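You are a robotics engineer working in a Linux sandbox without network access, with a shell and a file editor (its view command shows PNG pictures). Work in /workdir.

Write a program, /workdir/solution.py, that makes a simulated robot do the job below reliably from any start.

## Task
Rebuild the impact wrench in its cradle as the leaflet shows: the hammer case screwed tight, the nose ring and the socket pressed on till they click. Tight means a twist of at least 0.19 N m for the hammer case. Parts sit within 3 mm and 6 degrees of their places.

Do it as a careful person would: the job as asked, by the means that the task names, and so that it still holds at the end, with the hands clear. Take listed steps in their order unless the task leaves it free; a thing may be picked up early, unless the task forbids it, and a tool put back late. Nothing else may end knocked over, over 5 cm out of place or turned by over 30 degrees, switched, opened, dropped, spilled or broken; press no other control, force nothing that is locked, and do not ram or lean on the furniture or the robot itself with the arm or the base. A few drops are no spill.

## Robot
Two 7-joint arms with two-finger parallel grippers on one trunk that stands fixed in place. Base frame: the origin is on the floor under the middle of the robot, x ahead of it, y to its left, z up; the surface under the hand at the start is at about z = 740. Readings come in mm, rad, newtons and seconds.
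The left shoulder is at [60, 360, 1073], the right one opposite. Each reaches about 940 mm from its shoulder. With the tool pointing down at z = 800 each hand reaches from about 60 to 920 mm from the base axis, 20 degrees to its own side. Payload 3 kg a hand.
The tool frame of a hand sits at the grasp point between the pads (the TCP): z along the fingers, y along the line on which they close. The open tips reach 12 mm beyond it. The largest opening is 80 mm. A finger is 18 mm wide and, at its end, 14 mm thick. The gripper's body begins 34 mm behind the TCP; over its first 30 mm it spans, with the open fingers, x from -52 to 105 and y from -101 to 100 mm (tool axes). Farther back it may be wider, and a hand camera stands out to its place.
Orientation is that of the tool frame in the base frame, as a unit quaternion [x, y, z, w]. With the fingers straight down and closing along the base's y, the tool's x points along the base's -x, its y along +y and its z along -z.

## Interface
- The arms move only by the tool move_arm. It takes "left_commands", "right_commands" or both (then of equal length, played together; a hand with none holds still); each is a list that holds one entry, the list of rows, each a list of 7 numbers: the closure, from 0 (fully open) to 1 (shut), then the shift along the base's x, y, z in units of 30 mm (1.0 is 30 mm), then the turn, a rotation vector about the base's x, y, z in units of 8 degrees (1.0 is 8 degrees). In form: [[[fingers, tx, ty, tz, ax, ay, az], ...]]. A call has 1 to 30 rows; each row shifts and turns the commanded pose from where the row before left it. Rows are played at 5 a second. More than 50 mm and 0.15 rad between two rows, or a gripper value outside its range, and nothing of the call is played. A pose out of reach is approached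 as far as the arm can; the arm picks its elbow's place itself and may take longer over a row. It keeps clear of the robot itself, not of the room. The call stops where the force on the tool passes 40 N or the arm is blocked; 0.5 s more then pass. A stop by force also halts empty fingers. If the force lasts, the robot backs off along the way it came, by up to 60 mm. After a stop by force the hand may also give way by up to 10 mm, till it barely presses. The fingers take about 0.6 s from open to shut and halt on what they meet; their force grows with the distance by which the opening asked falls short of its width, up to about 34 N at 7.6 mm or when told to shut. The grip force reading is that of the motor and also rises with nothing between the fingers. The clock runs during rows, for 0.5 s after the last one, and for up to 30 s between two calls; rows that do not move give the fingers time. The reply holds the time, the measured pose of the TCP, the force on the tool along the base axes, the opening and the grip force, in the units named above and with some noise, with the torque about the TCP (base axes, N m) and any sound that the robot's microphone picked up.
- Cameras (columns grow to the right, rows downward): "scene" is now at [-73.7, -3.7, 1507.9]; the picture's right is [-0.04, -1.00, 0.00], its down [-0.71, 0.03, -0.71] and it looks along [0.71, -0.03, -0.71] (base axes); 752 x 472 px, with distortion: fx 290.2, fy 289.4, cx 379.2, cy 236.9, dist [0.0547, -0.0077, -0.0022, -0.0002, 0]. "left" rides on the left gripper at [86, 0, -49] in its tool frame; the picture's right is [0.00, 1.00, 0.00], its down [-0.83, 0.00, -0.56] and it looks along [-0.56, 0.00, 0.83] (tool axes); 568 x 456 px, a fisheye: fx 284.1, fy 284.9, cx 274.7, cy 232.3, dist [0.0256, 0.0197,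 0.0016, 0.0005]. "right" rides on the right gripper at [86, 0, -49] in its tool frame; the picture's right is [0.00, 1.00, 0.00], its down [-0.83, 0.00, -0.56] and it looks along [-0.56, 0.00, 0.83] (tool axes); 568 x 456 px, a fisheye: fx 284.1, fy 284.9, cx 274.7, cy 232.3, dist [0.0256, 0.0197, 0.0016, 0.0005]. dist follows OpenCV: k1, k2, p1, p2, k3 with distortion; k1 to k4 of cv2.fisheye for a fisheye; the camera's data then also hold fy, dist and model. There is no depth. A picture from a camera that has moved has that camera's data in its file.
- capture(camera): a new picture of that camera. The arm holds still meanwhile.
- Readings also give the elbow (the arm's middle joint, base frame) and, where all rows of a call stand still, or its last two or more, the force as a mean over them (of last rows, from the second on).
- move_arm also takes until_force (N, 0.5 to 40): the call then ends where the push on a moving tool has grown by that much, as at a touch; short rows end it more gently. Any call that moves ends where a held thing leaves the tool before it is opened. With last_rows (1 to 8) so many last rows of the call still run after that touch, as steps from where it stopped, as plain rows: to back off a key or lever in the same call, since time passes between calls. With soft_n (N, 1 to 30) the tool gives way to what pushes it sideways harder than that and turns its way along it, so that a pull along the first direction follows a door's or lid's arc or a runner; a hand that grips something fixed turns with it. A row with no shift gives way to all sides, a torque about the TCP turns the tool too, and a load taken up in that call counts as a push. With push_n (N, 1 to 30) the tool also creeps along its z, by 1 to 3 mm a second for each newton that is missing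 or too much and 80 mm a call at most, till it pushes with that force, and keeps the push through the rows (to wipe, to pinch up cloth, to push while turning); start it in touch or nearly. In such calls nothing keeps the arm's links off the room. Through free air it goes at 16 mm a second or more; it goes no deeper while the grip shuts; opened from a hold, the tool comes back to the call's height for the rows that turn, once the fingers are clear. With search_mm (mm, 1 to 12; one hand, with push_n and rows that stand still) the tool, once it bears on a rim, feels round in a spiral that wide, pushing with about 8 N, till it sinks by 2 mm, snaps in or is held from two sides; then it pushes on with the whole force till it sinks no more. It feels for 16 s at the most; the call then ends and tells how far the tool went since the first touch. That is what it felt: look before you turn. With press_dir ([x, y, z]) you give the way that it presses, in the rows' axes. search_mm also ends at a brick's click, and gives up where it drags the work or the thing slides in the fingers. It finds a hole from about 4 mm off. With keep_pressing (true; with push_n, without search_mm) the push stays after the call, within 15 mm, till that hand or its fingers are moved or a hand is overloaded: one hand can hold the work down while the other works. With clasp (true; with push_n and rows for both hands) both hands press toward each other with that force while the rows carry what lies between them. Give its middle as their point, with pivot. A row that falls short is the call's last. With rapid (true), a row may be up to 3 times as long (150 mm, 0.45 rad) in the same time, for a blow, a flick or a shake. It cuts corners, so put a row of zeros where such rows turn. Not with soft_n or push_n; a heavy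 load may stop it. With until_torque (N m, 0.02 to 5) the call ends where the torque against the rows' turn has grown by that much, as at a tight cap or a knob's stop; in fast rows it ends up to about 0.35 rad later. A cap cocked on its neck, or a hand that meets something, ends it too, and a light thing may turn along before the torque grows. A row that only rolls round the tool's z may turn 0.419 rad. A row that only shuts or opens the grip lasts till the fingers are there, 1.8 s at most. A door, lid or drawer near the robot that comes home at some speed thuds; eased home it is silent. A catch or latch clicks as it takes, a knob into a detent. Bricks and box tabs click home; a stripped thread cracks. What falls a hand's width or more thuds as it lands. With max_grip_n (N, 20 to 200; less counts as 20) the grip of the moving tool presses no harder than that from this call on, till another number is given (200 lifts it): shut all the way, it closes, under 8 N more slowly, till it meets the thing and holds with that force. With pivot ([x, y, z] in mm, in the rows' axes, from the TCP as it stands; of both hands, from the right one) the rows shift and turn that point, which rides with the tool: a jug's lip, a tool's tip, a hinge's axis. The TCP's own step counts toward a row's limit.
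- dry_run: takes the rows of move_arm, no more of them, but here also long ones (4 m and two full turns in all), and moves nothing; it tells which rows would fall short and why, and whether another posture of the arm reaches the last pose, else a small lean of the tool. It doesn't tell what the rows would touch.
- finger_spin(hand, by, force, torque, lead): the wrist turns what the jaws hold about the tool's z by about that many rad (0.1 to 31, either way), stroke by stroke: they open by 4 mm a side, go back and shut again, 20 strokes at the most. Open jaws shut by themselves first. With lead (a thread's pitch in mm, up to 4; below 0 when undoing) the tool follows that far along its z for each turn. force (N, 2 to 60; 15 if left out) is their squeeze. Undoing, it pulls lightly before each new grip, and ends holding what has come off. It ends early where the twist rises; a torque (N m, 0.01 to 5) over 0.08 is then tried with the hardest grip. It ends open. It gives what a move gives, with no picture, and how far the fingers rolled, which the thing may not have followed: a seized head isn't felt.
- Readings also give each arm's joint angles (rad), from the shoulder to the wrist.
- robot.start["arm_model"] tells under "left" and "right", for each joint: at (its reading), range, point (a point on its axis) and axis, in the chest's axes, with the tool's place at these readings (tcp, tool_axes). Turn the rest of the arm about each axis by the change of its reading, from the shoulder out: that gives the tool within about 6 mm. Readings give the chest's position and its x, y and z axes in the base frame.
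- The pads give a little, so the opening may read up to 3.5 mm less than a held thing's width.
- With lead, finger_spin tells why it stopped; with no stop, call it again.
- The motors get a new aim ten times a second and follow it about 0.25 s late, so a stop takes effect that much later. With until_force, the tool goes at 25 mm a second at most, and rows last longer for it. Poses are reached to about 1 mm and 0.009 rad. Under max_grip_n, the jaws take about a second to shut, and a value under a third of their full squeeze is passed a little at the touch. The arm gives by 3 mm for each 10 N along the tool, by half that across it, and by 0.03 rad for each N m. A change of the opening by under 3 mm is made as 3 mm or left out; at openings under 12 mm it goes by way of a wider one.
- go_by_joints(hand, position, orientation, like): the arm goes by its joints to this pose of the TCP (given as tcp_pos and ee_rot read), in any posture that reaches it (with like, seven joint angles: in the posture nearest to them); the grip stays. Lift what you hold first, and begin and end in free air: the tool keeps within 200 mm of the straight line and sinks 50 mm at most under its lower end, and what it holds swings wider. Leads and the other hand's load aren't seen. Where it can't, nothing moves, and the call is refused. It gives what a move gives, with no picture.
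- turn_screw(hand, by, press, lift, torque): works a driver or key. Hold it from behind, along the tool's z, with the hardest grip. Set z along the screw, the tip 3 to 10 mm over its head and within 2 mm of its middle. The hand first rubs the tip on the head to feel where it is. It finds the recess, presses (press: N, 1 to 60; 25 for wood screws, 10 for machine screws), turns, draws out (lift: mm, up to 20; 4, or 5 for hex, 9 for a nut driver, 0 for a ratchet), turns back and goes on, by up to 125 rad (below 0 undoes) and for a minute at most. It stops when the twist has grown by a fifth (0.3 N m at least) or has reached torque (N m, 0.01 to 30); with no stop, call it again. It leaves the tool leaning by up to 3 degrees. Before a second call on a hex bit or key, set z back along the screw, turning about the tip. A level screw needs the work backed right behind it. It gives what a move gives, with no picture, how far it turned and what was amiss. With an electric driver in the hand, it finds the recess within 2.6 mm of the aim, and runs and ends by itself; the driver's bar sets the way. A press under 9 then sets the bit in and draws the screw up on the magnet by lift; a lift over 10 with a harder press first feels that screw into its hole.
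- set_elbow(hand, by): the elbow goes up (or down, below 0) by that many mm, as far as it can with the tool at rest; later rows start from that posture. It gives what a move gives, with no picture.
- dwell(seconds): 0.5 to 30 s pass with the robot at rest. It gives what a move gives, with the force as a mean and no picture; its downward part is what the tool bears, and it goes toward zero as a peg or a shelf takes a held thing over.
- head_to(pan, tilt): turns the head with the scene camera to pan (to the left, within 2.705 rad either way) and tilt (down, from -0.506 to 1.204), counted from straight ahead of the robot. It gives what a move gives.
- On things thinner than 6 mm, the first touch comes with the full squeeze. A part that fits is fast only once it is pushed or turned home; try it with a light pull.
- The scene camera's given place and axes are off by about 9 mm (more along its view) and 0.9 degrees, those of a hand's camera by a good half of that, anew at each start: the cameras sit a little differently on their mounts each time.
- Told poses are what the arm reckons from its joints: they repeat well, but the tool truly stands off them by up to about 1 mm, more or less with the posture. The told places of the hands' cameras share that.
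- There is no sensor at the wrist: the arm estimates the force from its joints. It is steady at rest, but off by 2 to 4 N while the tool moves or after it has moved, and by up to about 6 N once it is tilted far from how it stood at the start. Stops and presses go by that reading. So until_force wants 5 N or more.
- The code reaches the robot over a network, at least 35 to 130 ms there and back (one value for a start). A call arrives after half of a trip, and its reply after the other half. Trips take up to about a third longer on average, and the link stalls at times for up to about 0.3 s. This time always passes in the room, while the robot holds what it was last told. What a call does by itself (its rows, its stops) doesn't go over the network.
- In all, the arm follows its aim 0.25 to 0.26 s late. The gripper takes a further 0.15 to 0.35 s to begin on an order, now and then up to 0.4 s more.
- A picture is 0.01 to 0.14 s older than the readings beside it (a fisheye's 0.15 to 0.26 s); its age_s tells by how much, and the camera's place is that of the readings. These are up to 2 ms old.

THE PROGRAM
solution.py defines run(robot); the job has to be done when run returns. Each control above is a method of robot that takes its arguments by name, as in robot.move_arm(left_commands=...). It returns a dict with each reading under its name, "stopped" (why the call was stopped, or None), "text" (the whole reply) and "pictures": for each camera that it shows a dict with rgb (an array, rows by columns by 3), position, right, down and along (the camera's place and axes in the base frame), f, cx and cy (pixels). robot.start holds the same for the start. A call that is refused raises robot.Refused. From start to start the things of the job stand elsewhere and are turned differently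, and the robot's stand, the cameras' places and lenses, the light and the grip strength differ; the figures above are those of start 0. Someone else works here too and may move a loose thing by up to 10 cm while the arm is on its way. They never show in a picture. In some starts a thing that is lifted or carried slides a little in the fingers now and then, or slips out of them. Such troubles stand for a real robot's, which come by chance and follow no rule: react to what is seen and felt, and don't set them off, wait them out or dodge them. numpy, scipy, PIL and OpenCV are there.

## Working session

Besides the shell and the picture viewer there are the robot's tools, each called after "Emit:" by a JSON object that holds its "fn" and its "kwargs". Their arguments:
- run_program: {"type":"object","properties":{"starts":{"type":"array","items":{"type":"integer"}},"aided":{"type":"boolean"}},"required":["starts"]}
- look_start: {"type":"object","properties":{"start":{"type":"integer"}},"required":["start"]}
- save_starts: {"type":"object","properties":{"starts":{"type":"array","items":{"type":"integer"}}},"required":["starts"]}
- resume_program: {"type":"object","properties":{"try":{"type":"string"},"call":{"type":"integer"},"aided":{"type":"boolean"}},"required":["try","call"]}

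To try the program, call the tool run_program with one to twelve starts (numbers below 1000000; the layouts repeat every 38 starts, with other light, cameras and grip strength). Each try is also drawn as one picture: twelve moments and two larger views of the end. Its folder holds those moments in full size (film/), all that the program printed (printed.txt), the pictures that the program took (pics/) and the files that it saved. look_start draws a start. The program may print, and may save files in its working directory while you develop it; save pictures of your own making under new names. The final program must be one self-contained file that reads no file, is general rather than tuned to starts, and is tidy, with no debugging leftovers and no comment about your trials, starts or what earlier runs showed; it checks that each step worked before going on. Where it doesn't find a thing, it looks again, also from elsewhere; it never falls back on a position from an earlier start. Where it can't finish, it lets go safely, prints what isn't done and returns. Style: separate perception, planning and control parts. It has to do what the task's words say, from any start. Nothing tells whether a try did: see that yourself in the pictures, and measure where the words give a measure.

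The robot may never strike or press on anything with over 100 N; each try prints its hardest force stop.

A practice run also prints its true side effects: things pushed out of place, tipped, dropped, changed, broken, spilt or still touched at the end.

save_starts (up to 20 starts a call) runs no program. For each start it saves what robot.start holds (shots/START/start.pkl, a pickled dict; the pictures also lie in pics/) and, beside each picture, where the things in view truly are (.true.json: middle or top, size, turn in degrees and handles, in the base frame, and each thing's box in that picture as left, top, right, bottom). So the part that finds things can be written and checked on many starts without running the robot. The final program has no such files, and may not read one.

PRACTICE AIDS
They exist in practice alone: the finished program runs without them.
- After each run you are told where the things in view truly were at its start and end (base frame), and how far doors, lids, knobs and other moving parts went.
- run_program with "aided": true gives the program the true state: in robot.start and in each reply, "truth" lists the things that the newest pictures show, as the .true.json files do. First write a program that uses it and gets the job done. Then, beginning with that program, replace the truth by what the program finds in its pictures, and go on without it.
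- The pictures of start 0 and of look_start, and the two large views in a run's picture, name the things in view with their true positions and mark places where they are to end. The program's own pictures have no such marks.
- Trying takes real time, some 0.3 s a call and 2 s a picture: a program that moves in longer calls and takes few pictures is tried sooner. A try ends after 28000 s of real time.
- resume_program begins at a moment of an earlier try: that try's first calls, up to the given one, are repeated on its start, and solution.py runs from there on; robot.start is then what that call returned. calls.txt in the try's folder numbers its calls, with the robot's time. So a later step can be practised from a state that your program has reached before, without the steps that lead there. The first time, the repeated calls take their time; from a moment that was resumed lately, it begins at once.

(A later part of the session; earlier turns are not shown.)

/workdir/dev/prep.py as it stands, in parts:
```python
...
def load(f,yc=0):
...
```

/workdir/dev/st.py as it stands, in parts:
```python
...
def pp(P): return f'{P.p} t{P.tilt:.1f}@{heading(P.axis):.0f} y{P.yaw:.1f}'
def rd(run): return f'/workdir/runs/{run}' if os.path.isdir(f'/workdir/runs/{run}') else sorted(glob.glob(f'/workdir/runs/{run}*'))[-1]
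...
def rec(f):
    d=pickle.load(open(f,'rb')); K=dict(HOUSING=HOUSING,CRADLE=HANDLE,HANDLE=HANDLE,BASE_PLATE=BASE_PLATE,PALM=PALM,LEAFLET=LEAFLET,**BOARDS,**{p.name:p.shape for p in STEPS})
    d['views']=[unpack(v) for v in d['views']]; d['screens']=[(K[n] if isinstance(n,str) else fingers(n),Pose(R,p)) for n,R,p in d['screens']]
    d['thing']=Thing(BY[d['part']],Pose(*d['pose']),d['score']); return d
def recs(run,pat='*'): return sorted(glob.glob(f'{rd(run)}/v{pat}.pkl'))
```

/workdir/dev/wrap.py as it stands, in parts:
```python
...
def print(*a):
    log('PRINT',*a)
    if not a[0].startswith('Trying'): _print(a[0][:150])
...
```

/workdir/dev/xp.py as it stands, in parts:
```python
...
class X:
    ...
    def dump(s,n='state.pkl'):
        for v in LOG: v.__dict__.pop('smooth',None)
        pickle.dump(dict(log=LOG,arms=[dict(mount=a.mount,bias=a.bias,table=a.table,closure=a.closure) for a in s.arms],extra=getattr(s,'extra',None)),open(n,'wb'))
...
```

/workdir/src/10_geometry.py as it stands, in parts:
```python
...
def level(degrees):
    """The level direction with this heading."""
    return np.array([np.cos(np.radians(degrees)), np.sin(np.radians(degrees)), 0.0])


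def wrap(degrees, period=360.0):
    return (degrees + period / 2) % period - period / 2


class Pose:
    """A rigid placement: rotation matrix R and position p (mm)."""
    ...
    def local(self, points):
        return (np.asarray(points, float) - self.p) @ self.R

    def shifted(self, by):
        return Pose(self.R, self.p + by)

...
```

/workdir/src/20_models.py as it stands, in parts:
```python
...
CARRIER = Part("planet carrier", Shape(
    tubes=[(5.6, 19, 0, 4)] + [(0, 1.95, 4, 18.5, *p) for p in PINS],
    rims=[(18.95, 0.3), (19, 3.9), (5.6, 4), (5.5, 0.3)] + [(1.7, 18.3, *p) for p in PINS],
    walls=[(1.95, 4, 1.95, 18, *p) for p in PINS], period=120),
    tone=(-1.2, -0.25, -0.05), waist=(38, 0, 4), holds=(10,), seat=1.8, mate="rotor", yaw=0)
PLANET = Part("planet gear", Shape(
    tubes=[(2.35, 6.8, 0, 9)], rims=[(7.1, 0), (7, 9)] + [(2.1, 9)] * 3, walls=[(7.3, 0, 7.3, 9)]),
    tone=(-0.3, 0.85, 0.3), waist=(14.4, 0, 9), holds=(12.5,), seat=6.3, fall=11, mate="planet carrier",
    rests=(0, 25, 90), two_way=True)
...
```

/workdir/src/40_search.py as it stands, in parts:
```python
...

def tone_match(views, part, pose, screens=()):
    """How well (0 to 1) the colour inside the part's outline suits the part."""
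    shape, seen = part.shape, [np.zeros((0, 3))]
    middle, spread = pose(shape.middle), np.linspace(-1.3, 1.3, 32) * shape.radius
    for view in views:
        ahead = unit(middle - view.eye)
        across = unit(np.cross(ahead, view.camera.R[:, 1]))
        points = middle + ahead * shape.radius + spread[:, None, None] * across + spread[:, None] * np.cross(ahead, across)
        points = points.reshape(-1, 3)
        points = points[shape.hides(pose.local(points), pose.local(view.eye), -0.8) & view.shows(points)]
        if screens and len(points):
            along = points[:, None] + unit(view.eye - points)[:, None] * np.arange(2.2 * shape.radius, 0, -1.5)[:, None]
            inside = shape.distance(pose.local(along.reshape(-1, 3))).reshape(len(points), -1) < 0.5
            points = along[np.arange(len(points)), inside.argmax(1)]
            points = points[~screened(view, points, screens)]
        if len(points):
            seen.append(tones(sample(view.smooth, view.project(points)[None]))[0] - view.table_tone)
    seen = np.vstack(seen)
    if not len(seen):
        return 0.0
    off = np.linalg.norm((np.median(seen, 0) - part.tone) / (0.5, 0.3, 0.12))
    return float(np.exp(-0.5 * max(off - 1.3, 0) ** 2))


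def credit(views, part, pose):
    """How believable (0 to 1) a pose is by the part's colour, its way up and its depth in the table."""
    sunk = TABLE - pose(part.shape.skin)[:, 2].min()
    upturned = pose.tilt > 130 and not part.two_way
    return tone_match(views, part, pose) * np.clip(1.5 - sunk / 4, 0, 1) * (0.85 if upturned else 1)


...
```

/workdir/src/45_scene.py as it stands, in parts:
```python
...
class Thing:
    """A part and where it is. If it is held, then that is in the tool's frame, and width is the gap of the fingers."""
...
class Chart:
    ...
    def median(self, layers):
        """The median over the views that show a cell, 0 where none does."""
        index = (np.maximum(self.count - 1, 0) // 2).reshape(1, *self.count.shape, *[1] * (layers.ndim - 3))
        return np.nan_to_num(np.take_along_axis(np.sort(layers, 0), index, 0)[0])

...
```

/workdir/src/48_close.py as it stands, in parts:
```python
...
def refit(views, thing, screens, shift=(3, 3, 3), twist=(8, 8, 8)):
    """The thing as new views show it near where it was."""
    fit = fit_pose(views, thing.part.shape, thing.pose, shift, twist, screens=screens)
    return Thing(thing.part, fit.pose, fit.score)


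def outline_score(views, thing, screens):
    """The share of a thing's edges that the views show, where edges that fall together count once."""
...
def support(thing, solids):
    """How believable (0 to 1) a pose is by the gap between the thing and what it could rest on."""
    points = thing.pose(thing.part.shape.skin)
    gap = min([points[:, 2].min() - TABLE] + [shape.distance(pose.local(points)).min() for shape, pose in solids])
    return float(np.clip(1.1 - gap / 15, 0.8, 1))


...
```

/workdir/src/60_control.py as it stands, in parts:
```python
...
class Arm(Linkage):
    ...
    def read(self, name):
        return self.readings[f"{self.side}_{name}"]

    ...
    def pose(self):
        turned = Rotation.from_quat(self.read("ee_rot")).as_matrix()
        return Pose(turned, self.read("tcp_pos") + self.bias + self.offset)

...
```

```bash
cd /workdir && grep -n "STEP\|MISH\|  rec \|found\|SEARCH" runs/036_start33/log.txt | cut -c1-150 | head -70
```

```text
17:  found cam shaft [720. 297. 774.] t0 s0.69
18:  found planet gear [785. 295. 759.] t2 s0.68
19:  found planet gear [775. 257. 759.] t2 s0.63
20:  found stator [631. 354. 765.] t0 s0.59
21:  found ring gear [821. 182. 756.] t1 s0.59
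22:  found planet gear [775. 335. 758.] t2 s0.58
23:  found planet carrier [605. 168. 758.] t1 s0.55
24:  found bearing plate [709. 143. 751.] t15 s0.49
25:  found rotor [870. 264. 752.] t90 s0.46
26:  found socket [ 752. -456.  754.] t91 s0.77
27:  found nose ring [ 774. -290.  754.] t0 s0.74
28:  found thrust washer [ 696. -262.  759.] t2 s0.71
29:  found spring [ 592. -253.  761.] t1 s0.71
30:  found hammer [ 598. -346.  764.] t1 s0.69
31:  found hammer case [ 705. -105.  770.] t91 s0.64
32:  found anvil [ 788. -199.  770.] t1 s0.60
33:  found spring seat [ 629. -200.  762.] t1 s0.57
34:STEP 0 stator call 30 t=189s cpu=43
39:  rec stator [630.66 354.45 748.57] t0.0@180 y0.1 s0.58
58:STEP 1 rotor call 49 t=257s cpu=52
61:  rec rotor [838.11 265.43 752.69] t91.0@-2 y-2.4 s0.28
62:STEP 1 rotor call 53 t=271s cpu=54
75:  SEARCH left ['rotor']
77:  found rotor [870. 264. 752.] t90 s0.45
78:STEP 1 rotor call 77 t=322s cpu=61
81:  rec rotor [838.27 265.24 752.52] t90.8@-2 y-2.2 s0.24
82:STEP 1 rotor call 81 t=331s cpu=63
89:  rec rotor [675.81 -14.31 768.66] t20.6@126 y127.0 s0.26
104:  SEARCH right ['rotor']
106:  found rotor [ 958. -468.  751.] t89 s0.39
107:STEP 1 rotor call 110 t=397s cpu=84
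114:  rec rotor [ 931.41 -455.46  740.01] t38.6@-23 y-24.5 s0.21
115:STEP 1 rotor call 117 t=434s cpu=85
134:  SEARCH left ['rotor']
136:  found rotor [870. 264. 752.] t91 s0.49
137:STEP 1 rotor call 146 t=477s cpu=93
144:  rec rotor [838.35 265.46 752.6 ] t91.0@-2 y-2.4 s0.28
145:STEP 1 rotor call 153 t=486s cpu=95
163:  SEARCH right ['rotor']
165:  found rotor [ 957. -467.  753.] t84 s0.39
166:STEP 1 rotor call 181 t=548s cpu=114
173:  rec rotor [ 944.54 -445.56  741.18] t40.4@-33 y-36.3 s0.23
174:STEP 1 rotor call 188 t=572s cpu=116
193:  SEARCH left ['rotor']
195:  found rotor [870. 264. 752.] t91 s0.47
196:STEP 1 rotor call 217 t=612s cpu=124
199:  rec rotor [838.31 265.27 752.61] t90.7@-2 y-2.1 s0.27
200:STEP 1 rotor call 221 t=620s cpu=126
214:  SEARCH right ['rotor']
216:  found rotor [ 977. -436.  760.] t67 s0.34
217:STEP 1 rotor call 246 t=683s cpu=144
220:  rec rotor [ 973.38 -467.15  751.42] t84.2@90 y89.7 s0.18
221:STEP 1 rotor call 250 t=698s cpu=146
222:PRINT Stopping: the rotor is not to be found. Not built in: rotor, bearing plate, planet carrier, planet gear, planet gear, planet gear, ring gear
```

```bash
cd /workdir && ls runs/036_start29/t01[12]* runs/036_start33/t005*; cat dev/ts.py; python3 dev/ts.py 036_start29 100 155 seated rec
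```

```text
runs/036_start29/t0112_held_0.png
runs/036_start29/t0112_held_1.png
runs/036_start29/t0119_seated_0.png
runs/036_start29/t0119_seated_1.png
runs/036_start29/t0123_rec_0.png
runs/036_start29/t0123_rec_1.png
runs/036_start29/t0123_seated_0.png
runs/036_start29/t0123_seated_1.png
runs/036_start29/t0128_verify__0.png
runs/036_start29/t0128_verify__1.png
runs/036_start33/t0053_rec_0.png
runs/036_start33/t0053_rec_1.png
# contact sheet of a run's tiles: ts.py RUN from to [tag]
import sys,glob,cv2,numpy as np
d=(glob.glob(f'/workdir/runs/{sys.argv[1]}') or sorted(glob.glob(f'/workdir/runs/{sys.argv[1]}*')))[-1]; a,b=int(sys.argv[2]),int(sys.argv[3]); tag=sys.argv[4:] 
F=[f for f in sorted(glob.glob(d+'/t0*.png')+glob.glob(d+'/t1*.png')) if a<=int(f.split('/')[-1][1:5])<=b and (not tag or any(t in f.split('/')[-1] for t in tag))]
T=[cv2.imread(f) for f in F][:42]; c=min(7 if len(T)%7==0 else 6,len(T))
while len(T)%c: T.append(T[0]*0)
cv2.imwrite('/workdir/pics/a.png',np.vstack([np.hstack(T[i:i+c]) for i in range(0,len(T),c)]))
```

View /workdir/pics/a.png

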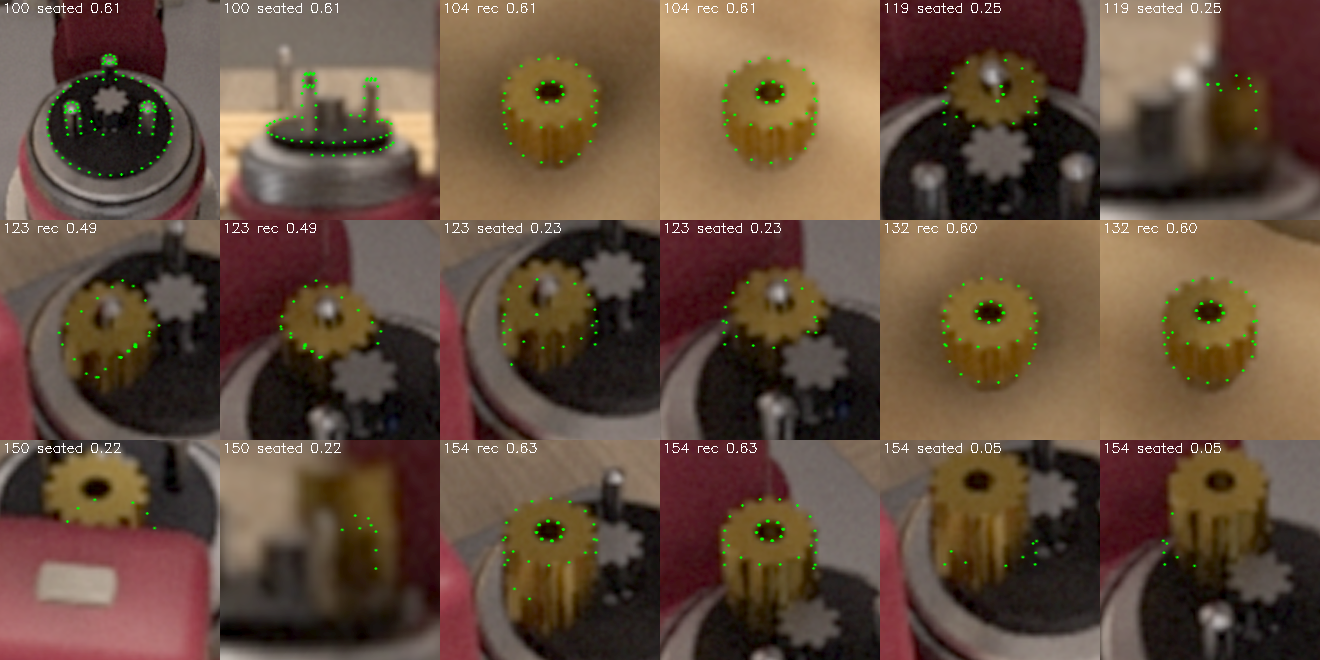

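```bash
cd /workdir/dev && cat > t56.py <<'E'
from st import *
for run,n in [a.split(':') for a in sys.argv[1:]]:
    d=rec(f'{rd(run)}/v{int(n):04d}_seated.pkl'); home=Pose(*d['prior']); part=d['thing'].part; V=d['views']; sc=d['screens']
    print(run,n,pp(home))
    for dx,dy in [(0,0)]+[tuple(1.5*level(a)[:2]) for a in range(0,360,60)]:
        s=refit(V,Thing(part,home.shifted((dx,dy,0))),sc,(.5,.5,.5),(.5,.5,3)); print('  ',(s.pose.p-home.p),f'{s.score:.2f} {tone_match(V,part,s.pose,sc):.2f}')
    for sg in (1,2):
        s=refit(V,Thing(part,home),sc,(sg,sg,.5),(.5,.5,3)); print('  sg',sg,(s.pose.p-home.p),f'{s.score:.2f}')
E
python3 t56.py 036_start29:119 036_start29:123; grep -n "reg " ../runs/036_start29/log.txt | sed -n 13,24p; cd ..; python3 dev/ts.py 036_start33 53 220 rec
```

```text
036_start29 119 [676.58   1.02 821.13] t0.0@0 y-39.9
   [-0.15 -0.82  0.01] 0.27 0.83
   [ 1.53 -0.4   0.03] 0.22 0.81
   [ 0.69  1.41 -0.11] 0.21 0.58
   [-0.9   1.62 -0.14] 0.21 0.45
   [-1.6  -0.1  -0.15] 0.17 0.72
   [-0.18 -1.89  0.51] 0.40 0.86
   [ 0.72 -2.   -0.03] 0.48 0.85
  sg 1 [ 0.57 -2.02  0.13] 0.49
  sg 2 [ 0.65 -2.15 -0.02] 0.51
036_start29 123 [676.58   1.02 821.13] t0.0@0 y-39.9
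   [ 0.39 -0.17 -0.22] 0.29 0.54
   [ 1.49 -0.78  0.14] 0.30 0.81
   [ 0.89  1.16 -0.15] 0.25 0.30
   [-0.78  1.76 -0.36] 0.29 0.12
   [-1.44  0.31 -0.1 ] 0.16 0.38
   [ 0.09 -2.05  0.79] 0.48 1.00
   [ 0.54 -2.24  0.51] 0.51 1.00
  sg 1 [ 0.33 -0.98  0.13] 0.33
  sg 2 [ 0.63 -2.3   0.29] 0.50
112:     reg [-0.2  -0.01 -0.17] s0.54
113:     reg [0.01 0.1  0.41] s0.44
120:     reg [-0.37  0.06 -0.24] s0.55
121:     reg [-0.07  0.05  0.22] s0.43
135:     reg [-0.44 -0.14 -0.33] s0.54
136:     reg [-0.34  0.3  -0.37] s0.46
144:     reg [-0.25  0.2  -0.18] s0.44
145:     reg [-0.41  0.47 -0.14] s0.44
150:     reg [ 0.19 -0.11  0.03] s0.46
151:     reg [-0.09 -0.06 -0.04] s0.43
161:     reg [ 0.11 -0.09  0.02] s0.44
162:     reg [-0.05  0.29 -0.12] s0.45
```

View /workdir/pics/a.png

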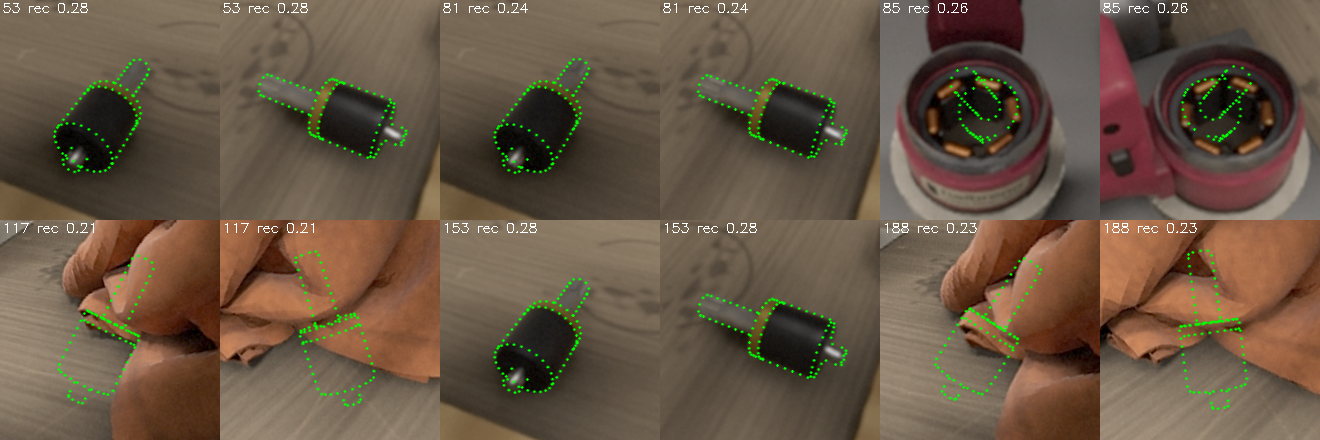

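```bash
cd /workdir/dev && sed -n 1,94p ../src/30_view.py | grep -n "def edge_offsets" -A26; cat > t57.py <<'E'
from st import *
for run,n in [a.split(':') for a in sys.argv[1:]]:
    d=rec(f'{rd(run)}/v{int(n):04d}_rec.pkl'); t=d['thing']; V=d['views']; sc=d['screens']; pr=Pose(*d['prior'])
    s=refit(V,t,sc); print(run,n,t.part.name,f'{t.score:.2f} edge {s.score:.2f} outline {outline_score(V,s,sc):.2f} tone {tone_match(V,t.part,s.pose):.2f} credit {credit(V,t.part,s.pose):.2f} support {support(s,sc):.2f}',[round(refit([v],t,sc).score,2) for v in V],'moved %.1f'%np.linalg.norm(pr(t.part.shape.middle)-t.middle))
E
python3 t57.py 036_start33:53 036_start33:81 036_start33:153 036_start33:117 036_start33:188 036_start33:221 035_start26:74 030_start9:288
```

```text
62:    def edge_offsets(self, pixels, normals, reach):
63-        """Along each normal, the way (pixels) to the likeliest edge and how clear it is (0 to 1)."""
64-        steps = np.arange(-np.ceil(reach) - 1, np.ceil(reach) + 1.1, 0.5)
65-        across = pixels[:, None] + steps[:, None] * normals[:, None]
66-        along = (normals[:, ::-1] * [1, -1])[:, None]
67-        profile = sum(sample(self.smooth, across + k * along, cv2.INTER_CUBIC) for k in (-1.3, 0, 1.3)) / 3
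68-        slope = np.linalg.norm(profile[:, 2:] - profile[:, :-2], axis=-1) / np.sqrt(3)
69-        left, mid, right = slope[:, :-2], slope[:, 1:-1], slope[:, 2:]
70-        contrast = mid / (profile[:, 2:-2].mean(-1) + 25)
71-        clear = contrast ** 2 / (contrast ** 2 + 0.06 ** 2)
72-        rank = ((mid >= left) & (mid > right)) * clear * contrast ** 0.3 * np.exp(-(steps[2:-2] / reach) ** 2)
73-        at = np.arange(len(pixels)), rank.argmax(1)
74-        bend = np.minimum(left[at] + right[at] - 2 * mid[at], -1e-6)
75-        shift = np.clip((left[at] - right[at]) / (2 * bend), -0.5, 0.5)
76-        return steps[2:-2][at[1]] + 0.5 * shift, clear[at] * (rank[at] > 0)
77-
78-
79-def sample(image, pixels, how=cv2.INTER_LINEAR):
80-    """The image's values at a 2-D array of pixel places."""
81-    pixels = np.asarray(pixels, np.float32)
82-    return cv2.remap(image, pixels[..., 0], pixels[..., 1], how, borderMode=cv2.BORDER_REPLICATE)
83-
84-
85-def disc(radius):
86-    """A round kernel."""
87-    a = np.arange(-int(radius), int(radius) + 1)
88-    return (np.hypot(a, a[:, None]) <= radius + 0.3).astype(np.uint8)
036_start33 53 rotor 0.28 edge 0.48 outline 0.48 tone 0.58 credit 0.58 support 1.00 [0.49, 0.57] moved 0.4
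036_start33 81 rotor 0.24 edge 0.47 outline 0.47 tone 0.51 credit 0.51 support 1.00 [0.48, 0.57] moved 0.4
036_start33 153 rotor 0.28 edge 0.47 outline 0.47 tone 0.58 credit 0.58 support 1.00 [0.51, 0.55] moved 0.1
036_start33 117 rotor 0.21 edge 0.23 outline 0.22 tone 0.97 credit 0.93 support 1.00 [0.31, 0.15] moved 16.5
036_start33 188 rotor 0.23 edge 0.26 outline 0.19 tone 0.95 credit 0.95 support 1.00 [0.3, 0.24] moved 17.3
036_start33 221 rotor 0.27 edge 0.47 outline 0.47 tone 0.57 credit 0.57 support 1.00 [0.51, 0.56] moved 0.4
035_start26 74 rotor 0.38 edge 0.54 outline 0.56 tone 0.69 credit 0.69 support 1.00 [0.56, 0.61] moved 0.7
030_start9 288 anvil 0.25 edge 0.25 outline 0.26 tone 1.00 credit 1.00 support 1.00 [0.25, 0.29] moved 1.2
```

```bash
cd /workdir/dev && cat > t58.py <<'E'
from st import *
from multiprocessing import Pool
import inspect
src=open('/workdir/src/40_search.py').read(); a=src.index('def tone_match'); b=src.index('    off = np.linalg.norm((np.median(seen')
exec(src[a:b].replace('def tone_match','def tone_of').replace('return 0.0','return np.zeros(3)')+'    return np.median(seen,0)\n')
def one(f):
    d=rec(f); t=d['thing']; V=d['views']; sc=d['screens']; pr=Pose(*d['prior'])
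    if not V: return None
    s=refit(V,t,sc); return dict(f=f[14:-8],part=t.part.name,score=t.score,edge=min(s.score,outline_score(V,s,sc)+.05),tm=tone_match(V,t.part,s.pose),tone=tone_of(V,t.part,s.pose)-t.part.tone,moved=np.linalg.norm(pr(t.part.shape.middle)-t.middle),mid=t.middle,tilt=t.pose.tilt)
F=sorted(f for p in ('030','032','033','036') for f in glob.glob(f'/workdir/runs/{p}*/v*_rec.pkl'))
with Pool(2) as p: R=[r for r in p.map(one,F) if r]
pickle.dump(R,open('/tmp/recs.pkl','wb'))
E
OMP_NUM_THREADS=1 OPENBLAS_NUM_THREADS=1 python3 t58.py; python3 - <<'E'
import pickle,numpy as np
np.set_printoptions(precision=2,suppress=True)
R=pickle.load(open('/tmp/recs.pkl','rb')); print(len(R))
for r in R:
    if r['tm']<0.85 or r['score']<0.38 and 'case' not in r['part']: print(r['f'],r['part'][:9],'s%.2f e%.2f t%.2f'%(r['score'],r['edge'],r['tm']),r['tone'],'mv%.0f'%r['moved'],r['mid'].round(),round(r['tilt']))
E
```

```text
831
030_start1/v0321 anvil s0.36 e0.36 t1.00 [-0.01 -0.19 -0.03] mv1 [ 645. -135.  750.] 95
030_start1/v0497 socket s0.02 e0.05 t0.52 [1.14 0.26 0.04] mv1 [ 720. -411.  755.] 90
030_start10/v0161 ring gear s0.30 e0.30 t1.00 [-0.02  0.08  0.02] mv1 [832. 360. 752.] 14
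030_start27/v0190 cam shaft s0.11 e0.13 t1.00 [-0.14  0.27  0.03] mv19 [842. 391. 759.] 89
030_start27/v0247 cam shaft s0.30 e0.35 t1.00 [-0.34  0.23  0.02] mv12 [671.  49. 846.] 118
030_start27/v0275 cam shaft s0.27 e0.30 t1.00 [-0.48  0.14  0.01] mv1 [709. 168. 754.] 101
030_start27/v0279 cam shaft s0.31 e0.34 t1.00 [-0.32  0.26  0.04] mv11 [654.  51. 860.] 19
030_start27/v0335 cam shaft s0.37 e0.41 t1.00 [-0.47  0.08  0.01] mv3 [709. 171. 754.] 112
030_start27/v0341 cam shaft s0.37 e0.43 t1.00 [-0.31  0.1   0.01] mv12 [718. 166. 760.] 115
030_start27/v0347 cam shaft s0.27 e0.31 t1.00 [-0.31  0.13  0.01] mv6 [720. 170. 756.] 98
030_start27/v0473 cam shaft s0.35 e0.39 t1.00 [-0.3   0.05  0.01] mv10 [710. 447. 749.] 109
030_start9/v0288 anvil s0.25 e0.25 t1.00 [0.56 0.09 0.06] mv1 [ 576. -389.  762.] 19
032_start14/v0286 anvil s0.33 e0.33 t1.00 [0.64 0.09 0.06] mv15 [ 581. -264.  772.] 16
032_start16/v0076 bearing p s0.14 e0.15 t0.88 [-0.7   0.33  0.03] mv18 [629.  79. 764.] 49
032_start17/v0238 hammer s0.04 e0.09 t0.55 [1.12 0.24 0.04] mv3 [ 551. -348.  761.] 7
032_start19/v0184 cam shaft s0.04 e0.07 t0.64 [0.26 0.6  0.1 ] mv1 [695. 278. 777.] 18
032_start20/v0138 stator s0.09 e0.11 t1.00 [ 0.65 -0.1   0.02] mv22 [635. 499. 772.] 55
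032_start20/v0664 cam shaft s0.36 e0.36 t0.98 [-0.4   0.35  0.06] mv8 [674.  -1. 857.] 14
032_start3/v0077 bearing p s0.04 e0.08 t0.54 [-0.43  0.63  0.09] mv1 [705.  99. 754.] 0
033_start26/v0054 rotor s0.42 e0.55 t0.77 [-0.53 -0.46 -0.1 ] mv2 [882. 292. 754.] 91
033_start26/v0070 rotor s0.40 e0.52 t0.75 [-0.57 -0.45 -0.09] mv1 [881. 292. 754.] 91
033_start26/v0074 rotor s0.44 e0.56 t0.78 [-0.55 -0.45 -0.09] mv1 [882. 292. 754.] 91
033_start26/v0078 rotor s0.43 e0.56 t0.77 [-0.55 -0.45 -0.1 ] mv0 [882. 292. 753.] 91
033_start26/v0082 rotor s0.43 e0.54 t0.79 [-0.49 -0.46 -0.1 ] mv1 [881. 292. 754.] 91
033_start26/v0113 rotor s0.44 e0.57 t0.78 [-0.51 -0.46 -0.1 ] mv1 [882. 292. 754.] 91
033_start26/v0117 rotor s0.43 e0.54 t0.80 [-0.51 -0.45 -0.1 ] mv0 [882. 292. 753.] 91
033_start26/v0121 rotor s0.43 e0.56 t0.77 [-0.56 -0.44 -0.1 ] mv0 [882. 292. 753.] 91
033_start26/v0125 rotor s0.42 e0.55 t0.76 [-0.55 -0.46 -0.1 ] mv0 [882. 292. 754.] 91
033_start26/v0129 rotor s0.43 e0.56 t0.75 [-0.58 -0.45 -0.1 ] mv1 [882. 292. 753.] 91
033_start26/v0157 rotor s0.41 e0.54 t0.76 [-0.55 -0.46 -0.1 ] mv1 [882. 292. 753.] 91
033_start26/v0161 rotor s0.42 e0.55 t0.76 [-0.54 -0.45 -0.1 ] mv0 [882. 292. 753.] 91
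033_start26/v0165 rotor s0.39 e0.55 t0.70 [-0.63 -0.46 -0.1 ] mv0 [882. 292. 753.] 91
033_start26/v0169 rotor s0.46 e0.56 t0.81 [-0.45 -0.45 -0.1 ] mv0 [882. 292. 754.] 91
033_start26/v0173 rotor s0.36 e0.50 t0.71 [-0.6  -0.46 -0.1 ] mv0 [882. 292. 754.] 91
033_start26/v0201 rotor s0.42 e0.53 t0.80 [-0.5  -0.45 -0.09] mv1 [882. 292. 754.] 91
033_start26/v0205 rotor s0.42 e0.56 t0.76 [-0.55 -0.45 -0.1 ] mv0 [882. 292. 753.] 91
033_start26/v0209 rotor s0.41 e0.54 t0.75 [-0.56 -0.45 -0.1 ] mv0 [882. 292. 753.] 91
033_start26/v0213 rotor s0.41 e0.55 t0.74 [-0.57 -0.46 -0.1 ] mv0 [882. 292. 754.] 91
033_start26/v0217 rotor s0.40 e0.54 t0.75 [-0.56 -0.46 -0.1 ] mv0 [882. 292. 754.] 91
033_start26/v0247 rotor s0.40 e0.56 t0.72 [-0.62 -0.46 -0.09] mv1 [881. 292. 754.] 91
033_start26/v0251 rotor s0.38 e0.54 t0.69 [-0.65 -0.46 -0.1 ] mv1 [882. 292. 753.] 91
033_start26/v0255 rotor s0.44 e0.56 t0.78 [-0.52 -0.45 -0.1 ] mv0 [882. 292. 753.] 91
033_start26/v0259 rotor s0.40 e0.54 t0.73 [-0.59 -0.46 -0.1 ] mv0 [882. 292. 754.] 92
033_start26/v0263 rotor s0.41 e0.57 t0.71 [-0.63 -0.46 -0.09] mv0 [882. 292. 753.] 91
033_start30/v0266 hammer s0.02 e0.05 t0.61 [1.07 0.23 0.04] mv1 [ 661. -495.  753.] 5
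033_start31/v0041 stator s0.24 e0.24 t1.00 [ 0.46 -0.11  0.02] mv10 [677. 142. 768.] 83
033_start31/v0432 socket s0.31 e0.31 t1.00 [0.66 0.02 0.  ] mv17 [676. -12. 926.] 39
036_start26/v0054 rotor s0.42 e0.54 t0.77 [-0.53 -0.46 -0.1 ] mv2 [881. 292. 753.] 91
036_start26/v0066 rotor s0.46 e0.60 t0.76 [-0.54 -0.47 -0.09] mv1 [647. 482. 753.] 92
036_start31/v0295 anvil s0.27 e0.28 t1.00 [ 0.23 -0.26 -0.06] mv18 [676.  -6. 880.] 86
036_start32/v0455 socket s0.30 e0.31 t0.93 [0.85 0.   0.01] mv18 [676. -11. 927.] 39
036_start32/v0467 socket s0.30 e0.31 t0.99 [ 0.71 -0.02  0.01] mv13 [667. -10. 918.] 51
036_start32/v0495 socket s0.27 e0.33 t0.81 [ 0.98 -0.02  0.01] mv13 [674.  -8. 925.] 36
036_start33/v0053 rotor s0.28 e0.48 t0.58 [-0.78 -0.47 -0.1 ] mv0 [870. 264. 752.] 91
036_start33/v0081 rotor s0.24 e0.47 t0.51 [-0.85 -0.48 -0.1 ] mv0 [870. 264. 752.] 91
036_start33/v0085 rotor s0.26 e0.30 t0.89 [-0.56 -0.31 -0.11] mv7 [669.  -5. 799.] 21
036_start33/v0117 rotor s0.21 e0.23 t0.97 [ 0.64 -0.17 -0.08] mv16 [ 950. -463.  765.] 39
036_start33/v0153 rotor s0.28 e0.47 t0.58 [-0.77 -0.47 -0.1 ] mv0 [870. 264. 752.] 91
036_start33/v0188 rotor s0.23 e0.24 t0.95 [ 0.65  0.09 -0.11] mv17 [ 962. -457.  766.] 40
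036_start33/v0221 rotor s0.27 e0.47 t0.57 [-0.78 -0.47 -0.1 ] mv0 [870. 264. 752.] 91
036_start33/v0250 rotor s0.18 e0.18 t0.97 [ 0.63 -0.18 -0.08] mv7 [ 974. -435.  755.] 84
036_start34/v0258 anvil s0.37 e0.37 t1.00 [-0.1  -0.2  -0.03] mv0 [ 689. -173.  749.] 94
036_start35/v0053 rotor s0.46 e0.55 t0.84 [-0.49 -0.42 -0.1 ] mv0 [767. 353. 761.] 91
036_start36/v0062 rotor s0.45 e0.59 t0.77 [-0.6  -0.42 -0.1 ] mv3 [865. 140. 754.] 90
036_start36/v0070 rotor s0.44 e0.61 t0.73 [-0.67 -0.42 -0.1 ] mv0 [864. 140. 753.] 90
```

```bash
cd /workdir/dev && python3 - <<'E'
import pickle,numpy as np
np.set_printoptions(precision=2,suppress=True)
R=pickle.load(open('/tmp/recs.pkl','rb'))
for p in sorted({r['part'] for r in R}):
    T=np.array([r['tone'] for r in R if r['part']==p and r['edge']>0.42]); print(p,len(T),T.min(0),np.median(T,0),T.max(0))
E
cat > t59.py <<'E'
from st import *
from multiprocessing import Pool
def one(f):
    d=pickle.load(open(f,'rb'))
    if d['part']!='planet gear': return
    d=rec(f); home=Pose(*d['prior']); V=d['views']; sc=d['screens']
    a=refit(V,Thing(PLANET,home),sc,(.5,.5,.5),(.5,.5,3)); b=refit(V,Thing(PLANET,home),sc,(2,2,.5),(.5,.5,3))
    C=next(Thing(CARRIER,p) for s,p in sc if s is CARRIER.shape)
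    c=refit(V,C,[x for x in sc if x[0] is not CARRIER.shape]+[b.solid],(1,1,.2),(.2,.2,3))
    pin=c.pose(C.pose.local(home.p))-home.p
    return f'{f[14:-11]} tight {(a.pose.p-home.p)[:2]} {a.score:.2f} loose {(b.pose.p-home.p)[:2]} {b.score:.2f} carrier {(c.pose.p-C.pose.p)[:2]} {wrap(c.pose.yaw-C.pose.yaw):.1f} s{c.score:.2f} pin {pin[:2]}'
F=sorted(f for p in ('033','036') for f in glob.glob(f'/workdir/runs/{p}*/v*_seated.pkl'))
with Pool(2) as p: [print(r) for r in p.map(one,F) if r]
E
OMP_NUM_THREADS=1 OPENBLAS_NUM_THREADS=1 python3 t59.py
```

```text
anvil 33 [-0.43 -0.23 -0.03] [-0.07 -0.04 -0.02] [0.23 0.18 0.02]
bearing plate 41 [-0.48 -0.01 -0.02] [-0.26  0.05  0.  ] [0.07 0.12 0.01]
cam shaft 58 [-0.44 -0.07 -0.01] [-0.18  0.01  0.  ] [0.09 0.17 0.02]
hammer 36 [-0.53 -0.04 -0.02] [-0.17 -0.02 -0.01] [0.09 0.03 0.01]
hammer case 51 [-0.2  -0.06 -0.01] [ 0.03 -0.02 -0.  ] [0.26 0.14 0.  ]
nose ring 32 [-0.29 -0.06 -0.02] [-0.12 -0.03 -0.01] [ 0.05 -0.01  0.01]
planet carrier 41 [-0.8  -0.08 -0.02] [-0.3  -0.01 -0.01] [0.33 0.13 0.  ]
planet gear 149 [-0.81 -0.09 -0.06] [-0.47  0.1   0.02] [0.04 0.27 0.05]
ring gear 57 [-0.73 -0.16 -0.01] [-0.31  0.06  0.01] [-0.03  0.27  0.06]
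rotor 74 [-0.85 -0.48 -0.1 ] [-0.38 -0.44 -0.09] [0.34 0.42 0.1 ]
socket 60 [-0.8  -0.02 -0.03] [-0.48  0.02 -0.01] [-0.03  0.16  0.01]
spring 33 [-0.66 -0.02 -0.04] [-0.35  0.06 -0.02] [-0.13  0.23 -0.  ]
spring seat 30 [-0.64 -0.02 -0.03] [-0.37  0.05  0.  ] [0.14 0.19 0.03]
stator 43 [-0.58 -0.16 -0.04] [-0.12 -0.01 -0.  ] [0.02 0.2  0.04]
thrust washer 32 [-0.88 -0.02 -0.01] [-0.23  0.   -0.  ] [0.07 0.05 0.  ]
033_start20/v0156 tight [ 0.03 -0.97] 0.41 loose [ 0.2  -1.51] 0.46 carrier [ 0.18 -0.53] -1.6 s0.59 pin [ 0.18 -0.87]
033_start20/v0175 tight [-0.12  0.06] 0.49 loose [-0.18  0.09] 0.50 carrier [ 0.31 -0.51] -1.7 s0.56 pin [-0.   -0.33]
033_start20/v0193 tight [0.15 0.07] 0.49 loose [ 0.37 -0.04] 0.48 carrier [ 0.15 -0.55] -1.7 s0.56 pin [ 0.46 -0.37]
033_start22/v0142 tight [ 0.   -0.05] 0.59 loose [-0.04 -0.07] 0.59 carrier [-0.1  -0.05] 0.4 s0.56 pin [-0.1   0.03]
033_start22/v0160 tight [-0.18 -0.28] 0.39 loose [-0.79 -0.88] 0.44 carrier [-0.96 -0.37] 0.6 s0.52 pin [-1.08 -0.43]
033_start22/v0178 tight [-0.64 -0.37] 0.50 loose [-1.08 -0.94] 0.61 carrier [-0.63 -0.92] -0.7 s0.56 pin [-0.77 -0.84]
033_start23/v0119 tight [-0.04 -0.85] 0.49 loose [-0.15 -1.18] 0.52 carrier [-0.27 -0.48] -0.3 s0.64 pin [-0.27 -0.55]
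033_start23/v0137 tight [ 0.66 -0.22] 0.40 loose [ 1.54 -0.22] 0.56 carrier [ 1.01 -0.53] -0.7 s0.57 pin [ 0.87 -0.46]
033_start23/v0155 tight [-0.13 -0.11] 0.53 loose [-0.   -0.43] 0.55 carrier [ 0.44 -0.23] 1.4 s0.58 pin [ 0.18 -0.39]
033_start24/v0157 tight [0.11 0.08] 0.46 loose [0.33 0.22] 0.50 carrier [0.29 0.06] -0.4 s0.54 pin [ 0.29 -0.01]
033_start24/v0176 tight [0.4  0.11] 0.47 loose [ 0.65 -0.12] 0.51 carrier [ 0.43 -0.14] -0.1 s0.52 pin [ 0.44 -0.13]
033_start24/v0193 tight [-0.46  0.1 ] 0.51 loose [-0.6   0.05] 0.50 carrier [0.35 0.2 ] -0.8 s0.49 pin [0.21 0.29]
033_start25/v0120 tight [ 0.19 -0.65] 0.46 loose [ 0.74 -1.34] 0.54 carrier [ 0.35 -1.01] 1.1 s0.62 pin [ 0.35 -0.77]
033_start25/v0139 tight [0.15 0.01] 0.41 loose [0.2  0.14] 0.41 carrier [0.04 0.15] 0.5 s0.63 pin [0.14 0.1 ]
033_start25/v0156 tight [-0.45 -0.7 ] 0.50 loose [-0.25 -1.25] 0.53 carrier [-0.16 -0.03] 3.2 s0.58 pin [-0.73 -0.39]
033_start28/v0117 tight [0.29 0.12] 0.57 loose [0.47 0.16] 0.57 carrier [ 0.46 -0.11] -0.2 s0.60 pin [ 0.46 -0.14]
033_start28/v0136 tight [-0.95  0.48] 0.45 loose [-1.14  1.15] 0.56 carrier [-0.32  0.36] -1.9 s0.58 pin [-0.67  0.56]
033_start28/v0154 tight [ 0.16 -0.  ] 0.53 loose [-0.14  0.57] 0.55 carrier [-0.6   0.33] -1.4 s0.60 pin [-0.35  0.48]
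033_start29/v0117 tight [0.07 0.04] 0.47 loose [0.48 0.38] 0.51 carrier [0.2  0.16] -0.8 s0.56 pin [ 0.21 -0.01]
033_start29/v0136 tight [-0.02  0.08] 0.44 loose [0.01 0.23] 0.44 carrier [0.44 0.17] 0.7 s0.51 pin [0.58 0.1 ]
033_start29/v0153 tight [ 0.17 -0.09] 0.39 loose [ 0.49 -1.  ] 0.45 carrier [-0.23  1.39] 1.5 s0.51 pin [-0.5   1.22]
033_start30/v0149 tight [0.24 0.17] 0.46 loose [0.45 0.27] 0.45 carrier [ 0.52 -0.02] 2.3 s0.52 pin [0.52 0.46]
033_start30/v0168 tight [0.52 0.23] 0.54 loose [0.7  0.14] 0.56 carrier [0.76 0.08] 1.3 s0.49 pin [ 0.52 -0.05]
033_start30/v0185 tight [-0.52  0.45] 0.52 loose [-0.67  0.63] 0.54 carrier [-0.66  1.04] 0.2 s0.51 pin [-0.63  1.02]
033_start31/v0153 tight [-0.01 -0.15] 0.46 loose [-0.32 -0.37] 0.50 carrier [-0.32  0.05] -0.6 s0.54 pin [-0.32 -0.07]
033_start31/v0171 tight [-0.13  0.33] 0.53 loose [-0.22  0.43] 0.54 carrier [0.34 0.55] -1.2 s0.53 pin [0.11 0.68]
033_start31/v0223 tight [ 0.17 -0.28] 0.42 loose [ 1.06 -0.95] 0.50 carrier [-0.21  0.91] -0.5 s0.59 pin [-0.12  0.96]
036_start26/v0147 tight [0.34 0.13] 0.36 loose [1.19 0.17] 0.49 carrier [ 0.61 -0.12] -0.1 s0.57 pin [ 0.61 -0.14]
036_start26/v0151 tight [ 0.59 -0.21] 0.46 loose [ 0.93 -0.01] 0.44 carrier [ 0.35 -0.42] 0.5 s0.58 pin [ 0.35 -0.33]
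036_start26/v0170 tight [ 0.41 -0.16] 0.57 loose [ 0.61 -0.43] 0.59 carrier [ 0.14 -0.03] -1.3 s0.54 pin [0.37 0.1 ]
036_start26/v0187 tight [-0.2   0.05] 0.50 loose [-0.36 -0.07] 0.50 carrier [0.22 0.09] -1.3 s0.61 pin [-0.02  0.24]
036_start29/v0119 tight [-0.15 -0.82] 0.27 loose [ 0.65 -2.15] 0.51 carrier [-0.08 -1.19] -0.4 s0.55 pin [-0.09 -1.27]
036_start29/v0123 tight [ 0.39 -0.17] 0.29 loose [ 0.63 -2.3 ] 0.50 carrier [ 0.22 -1.34] 0.4 s0.50 pin [ 0.23 -1.25]
036_start29/v0150 tight [-0.1  -0.01] 0.30 loose [-0.5  -0.49] 0.32 carrier [-0.24 -1.88] -0.4 s0.48 pin [-0.24 -1.96]
036_start29/v0154 tight [-0.14  0.03] 0.23 loose [-0.77 -0.32] 0.31 carrier [ 0.41 -2.04] -1.2 s0.47 pin [ 0.4  -2.29]
036_start31/v0118 tight [-0.14 -0.4 ] 0.43 loose [-0.25 -0.44] 0.46 carrier [-0.17 -0.13] -0.5 s0.56 pin [-0.17 -0.23]
036_start31/v0136 tight [ 0.22 -0.17] 0.49 loose [ 0.32 -0.28] 0.50 carrier [ 0.62 -0.57] -0.4 s0.53 pin [ 0.55 -0.53]
036_start31/v0187 tight [-0.09 -0.15] 0.49 loose [ 0.18 -0.32] 0.48 carrier [-0.36  0.15] 2.0 s0.54 pin [-0.72 -0.06]
036_start32/v0170 tight [ 0.04 -0.18] 0.53 loose [ 0.05 -0.25] 0.54 carrier [0.21 0.1 ] 1.5 s0.56 pin [0.21 0.42]
036_start32/v0188 tight [-0.46 -0.51] 0.47 loose [-0.5  -0.61] 0.48 carrier [-0.39 -0.31] 2.1 s0.54 pin [-0.76 -0.53]
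036_start32/v0205 tight [0.09 0.08] 0.52 loose [0.11 0.43] 0.56 carrier [0.   0.06] 0.0 s0.61 pin [0.01 0.05]
036_start34/v0125 tight [0.22 0.23] 0.35 loose [0.8  0.28] 0.41 carrier [0.03 0.06] -0.4 s0.55 pin [ 0.03 -0.03]
036_start34/v0129 tight [-0.01 -0.3 ] 0.45 loose [-0.03 -0.45] 0.44 carrier [0.   0.05] -1.7 s0.50 pin [ 0.   -0.32]
036_start34/v0147 tight [-0.27  0.12] 0.45 loose [-0.77  0.53] 0.44 carrier [-0.33  0.1 ] -0.6 s0.50 pin [-0.44  0.16]
036_start34/v0165 tight [0.62 0.45] 0.50 loose [0.81 0.52] 0.52 carrier [-0.24  0.21] -1.2 s0.57 pin [-0.01  0.34]
036_start35/v0143 tight [-0.03 -0.52] 0.42 loose [-0.28 -1.07] 0.51 carrier [-0.55 -0.3 ] -2.0 s0.57 pin [-0.57 -0.71]
036_start35/v0162 tight [-0.71 -0.1 ] 0.34 loose [-1.44 -1.08] 0.47 carrier [-1.3  -0.42] -1.2 s0.52 pin [-1.09 -0.31]
036_start35/v0166 tight [-1.13 -0.4 ] 0.30 loose [-1.89 -0.77] 0.40 carrier [-1.49 -0.35] -1.8 s0.49 pin [-1.15 -0.17]
036_start35/v0183 tight [ 0.04 -0.41] 0.57 loose [-0.09 -0.65] 0.61 carrier [-0.65 -0.51] 2.4 s0.56 pin [-0.22 -0.77]
036_start36/v0207 tight [0.07 0.17] 0.39 loose [ 1.45 -0.  ] 0.48 carrier [ 0.77 -0.63] 0.8 s0.44 pin [ 0.77 -0.46]
036_start36/v0225 tight [ 0.24 -0.09] 0.48 loose [0.38 0.01] 0.48 carrier [-0.11  0.06] 0.0 s0.59 pin [-0.11  0.06]
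036_start36/v0242 tight [-0.33 -0.34] 0.40 loose [-0.09 -1.42] 0.45 carrier [-0.05 -0.11] 1.8 s0.47 pin [-0.37 -0.3 ]
036_start37/v0119 tight [ 0.58 -0.2 ] 0.42 loose [ 1.3  -0.22] 0.49 carrier [ 0.53 -0.23] -2.4 s0.55 pin [ 0.55 -0.74]
036_start37/v0138 tight [ 0.72 -0.18] 0.55 loose [ 0.87 -0.06] 0.56 carrier [ 0.29 -0.05] -0.8 s0.61 pin [0.14 0.02]
036_start37/v0155 tight [ 0.12 -0.12] 0.56 loose [ 0.25 -0.27] 0.56 carrier [ 0.15 -0.34] -0.9 s0.55 pin [ 0.31 -0.23]
```

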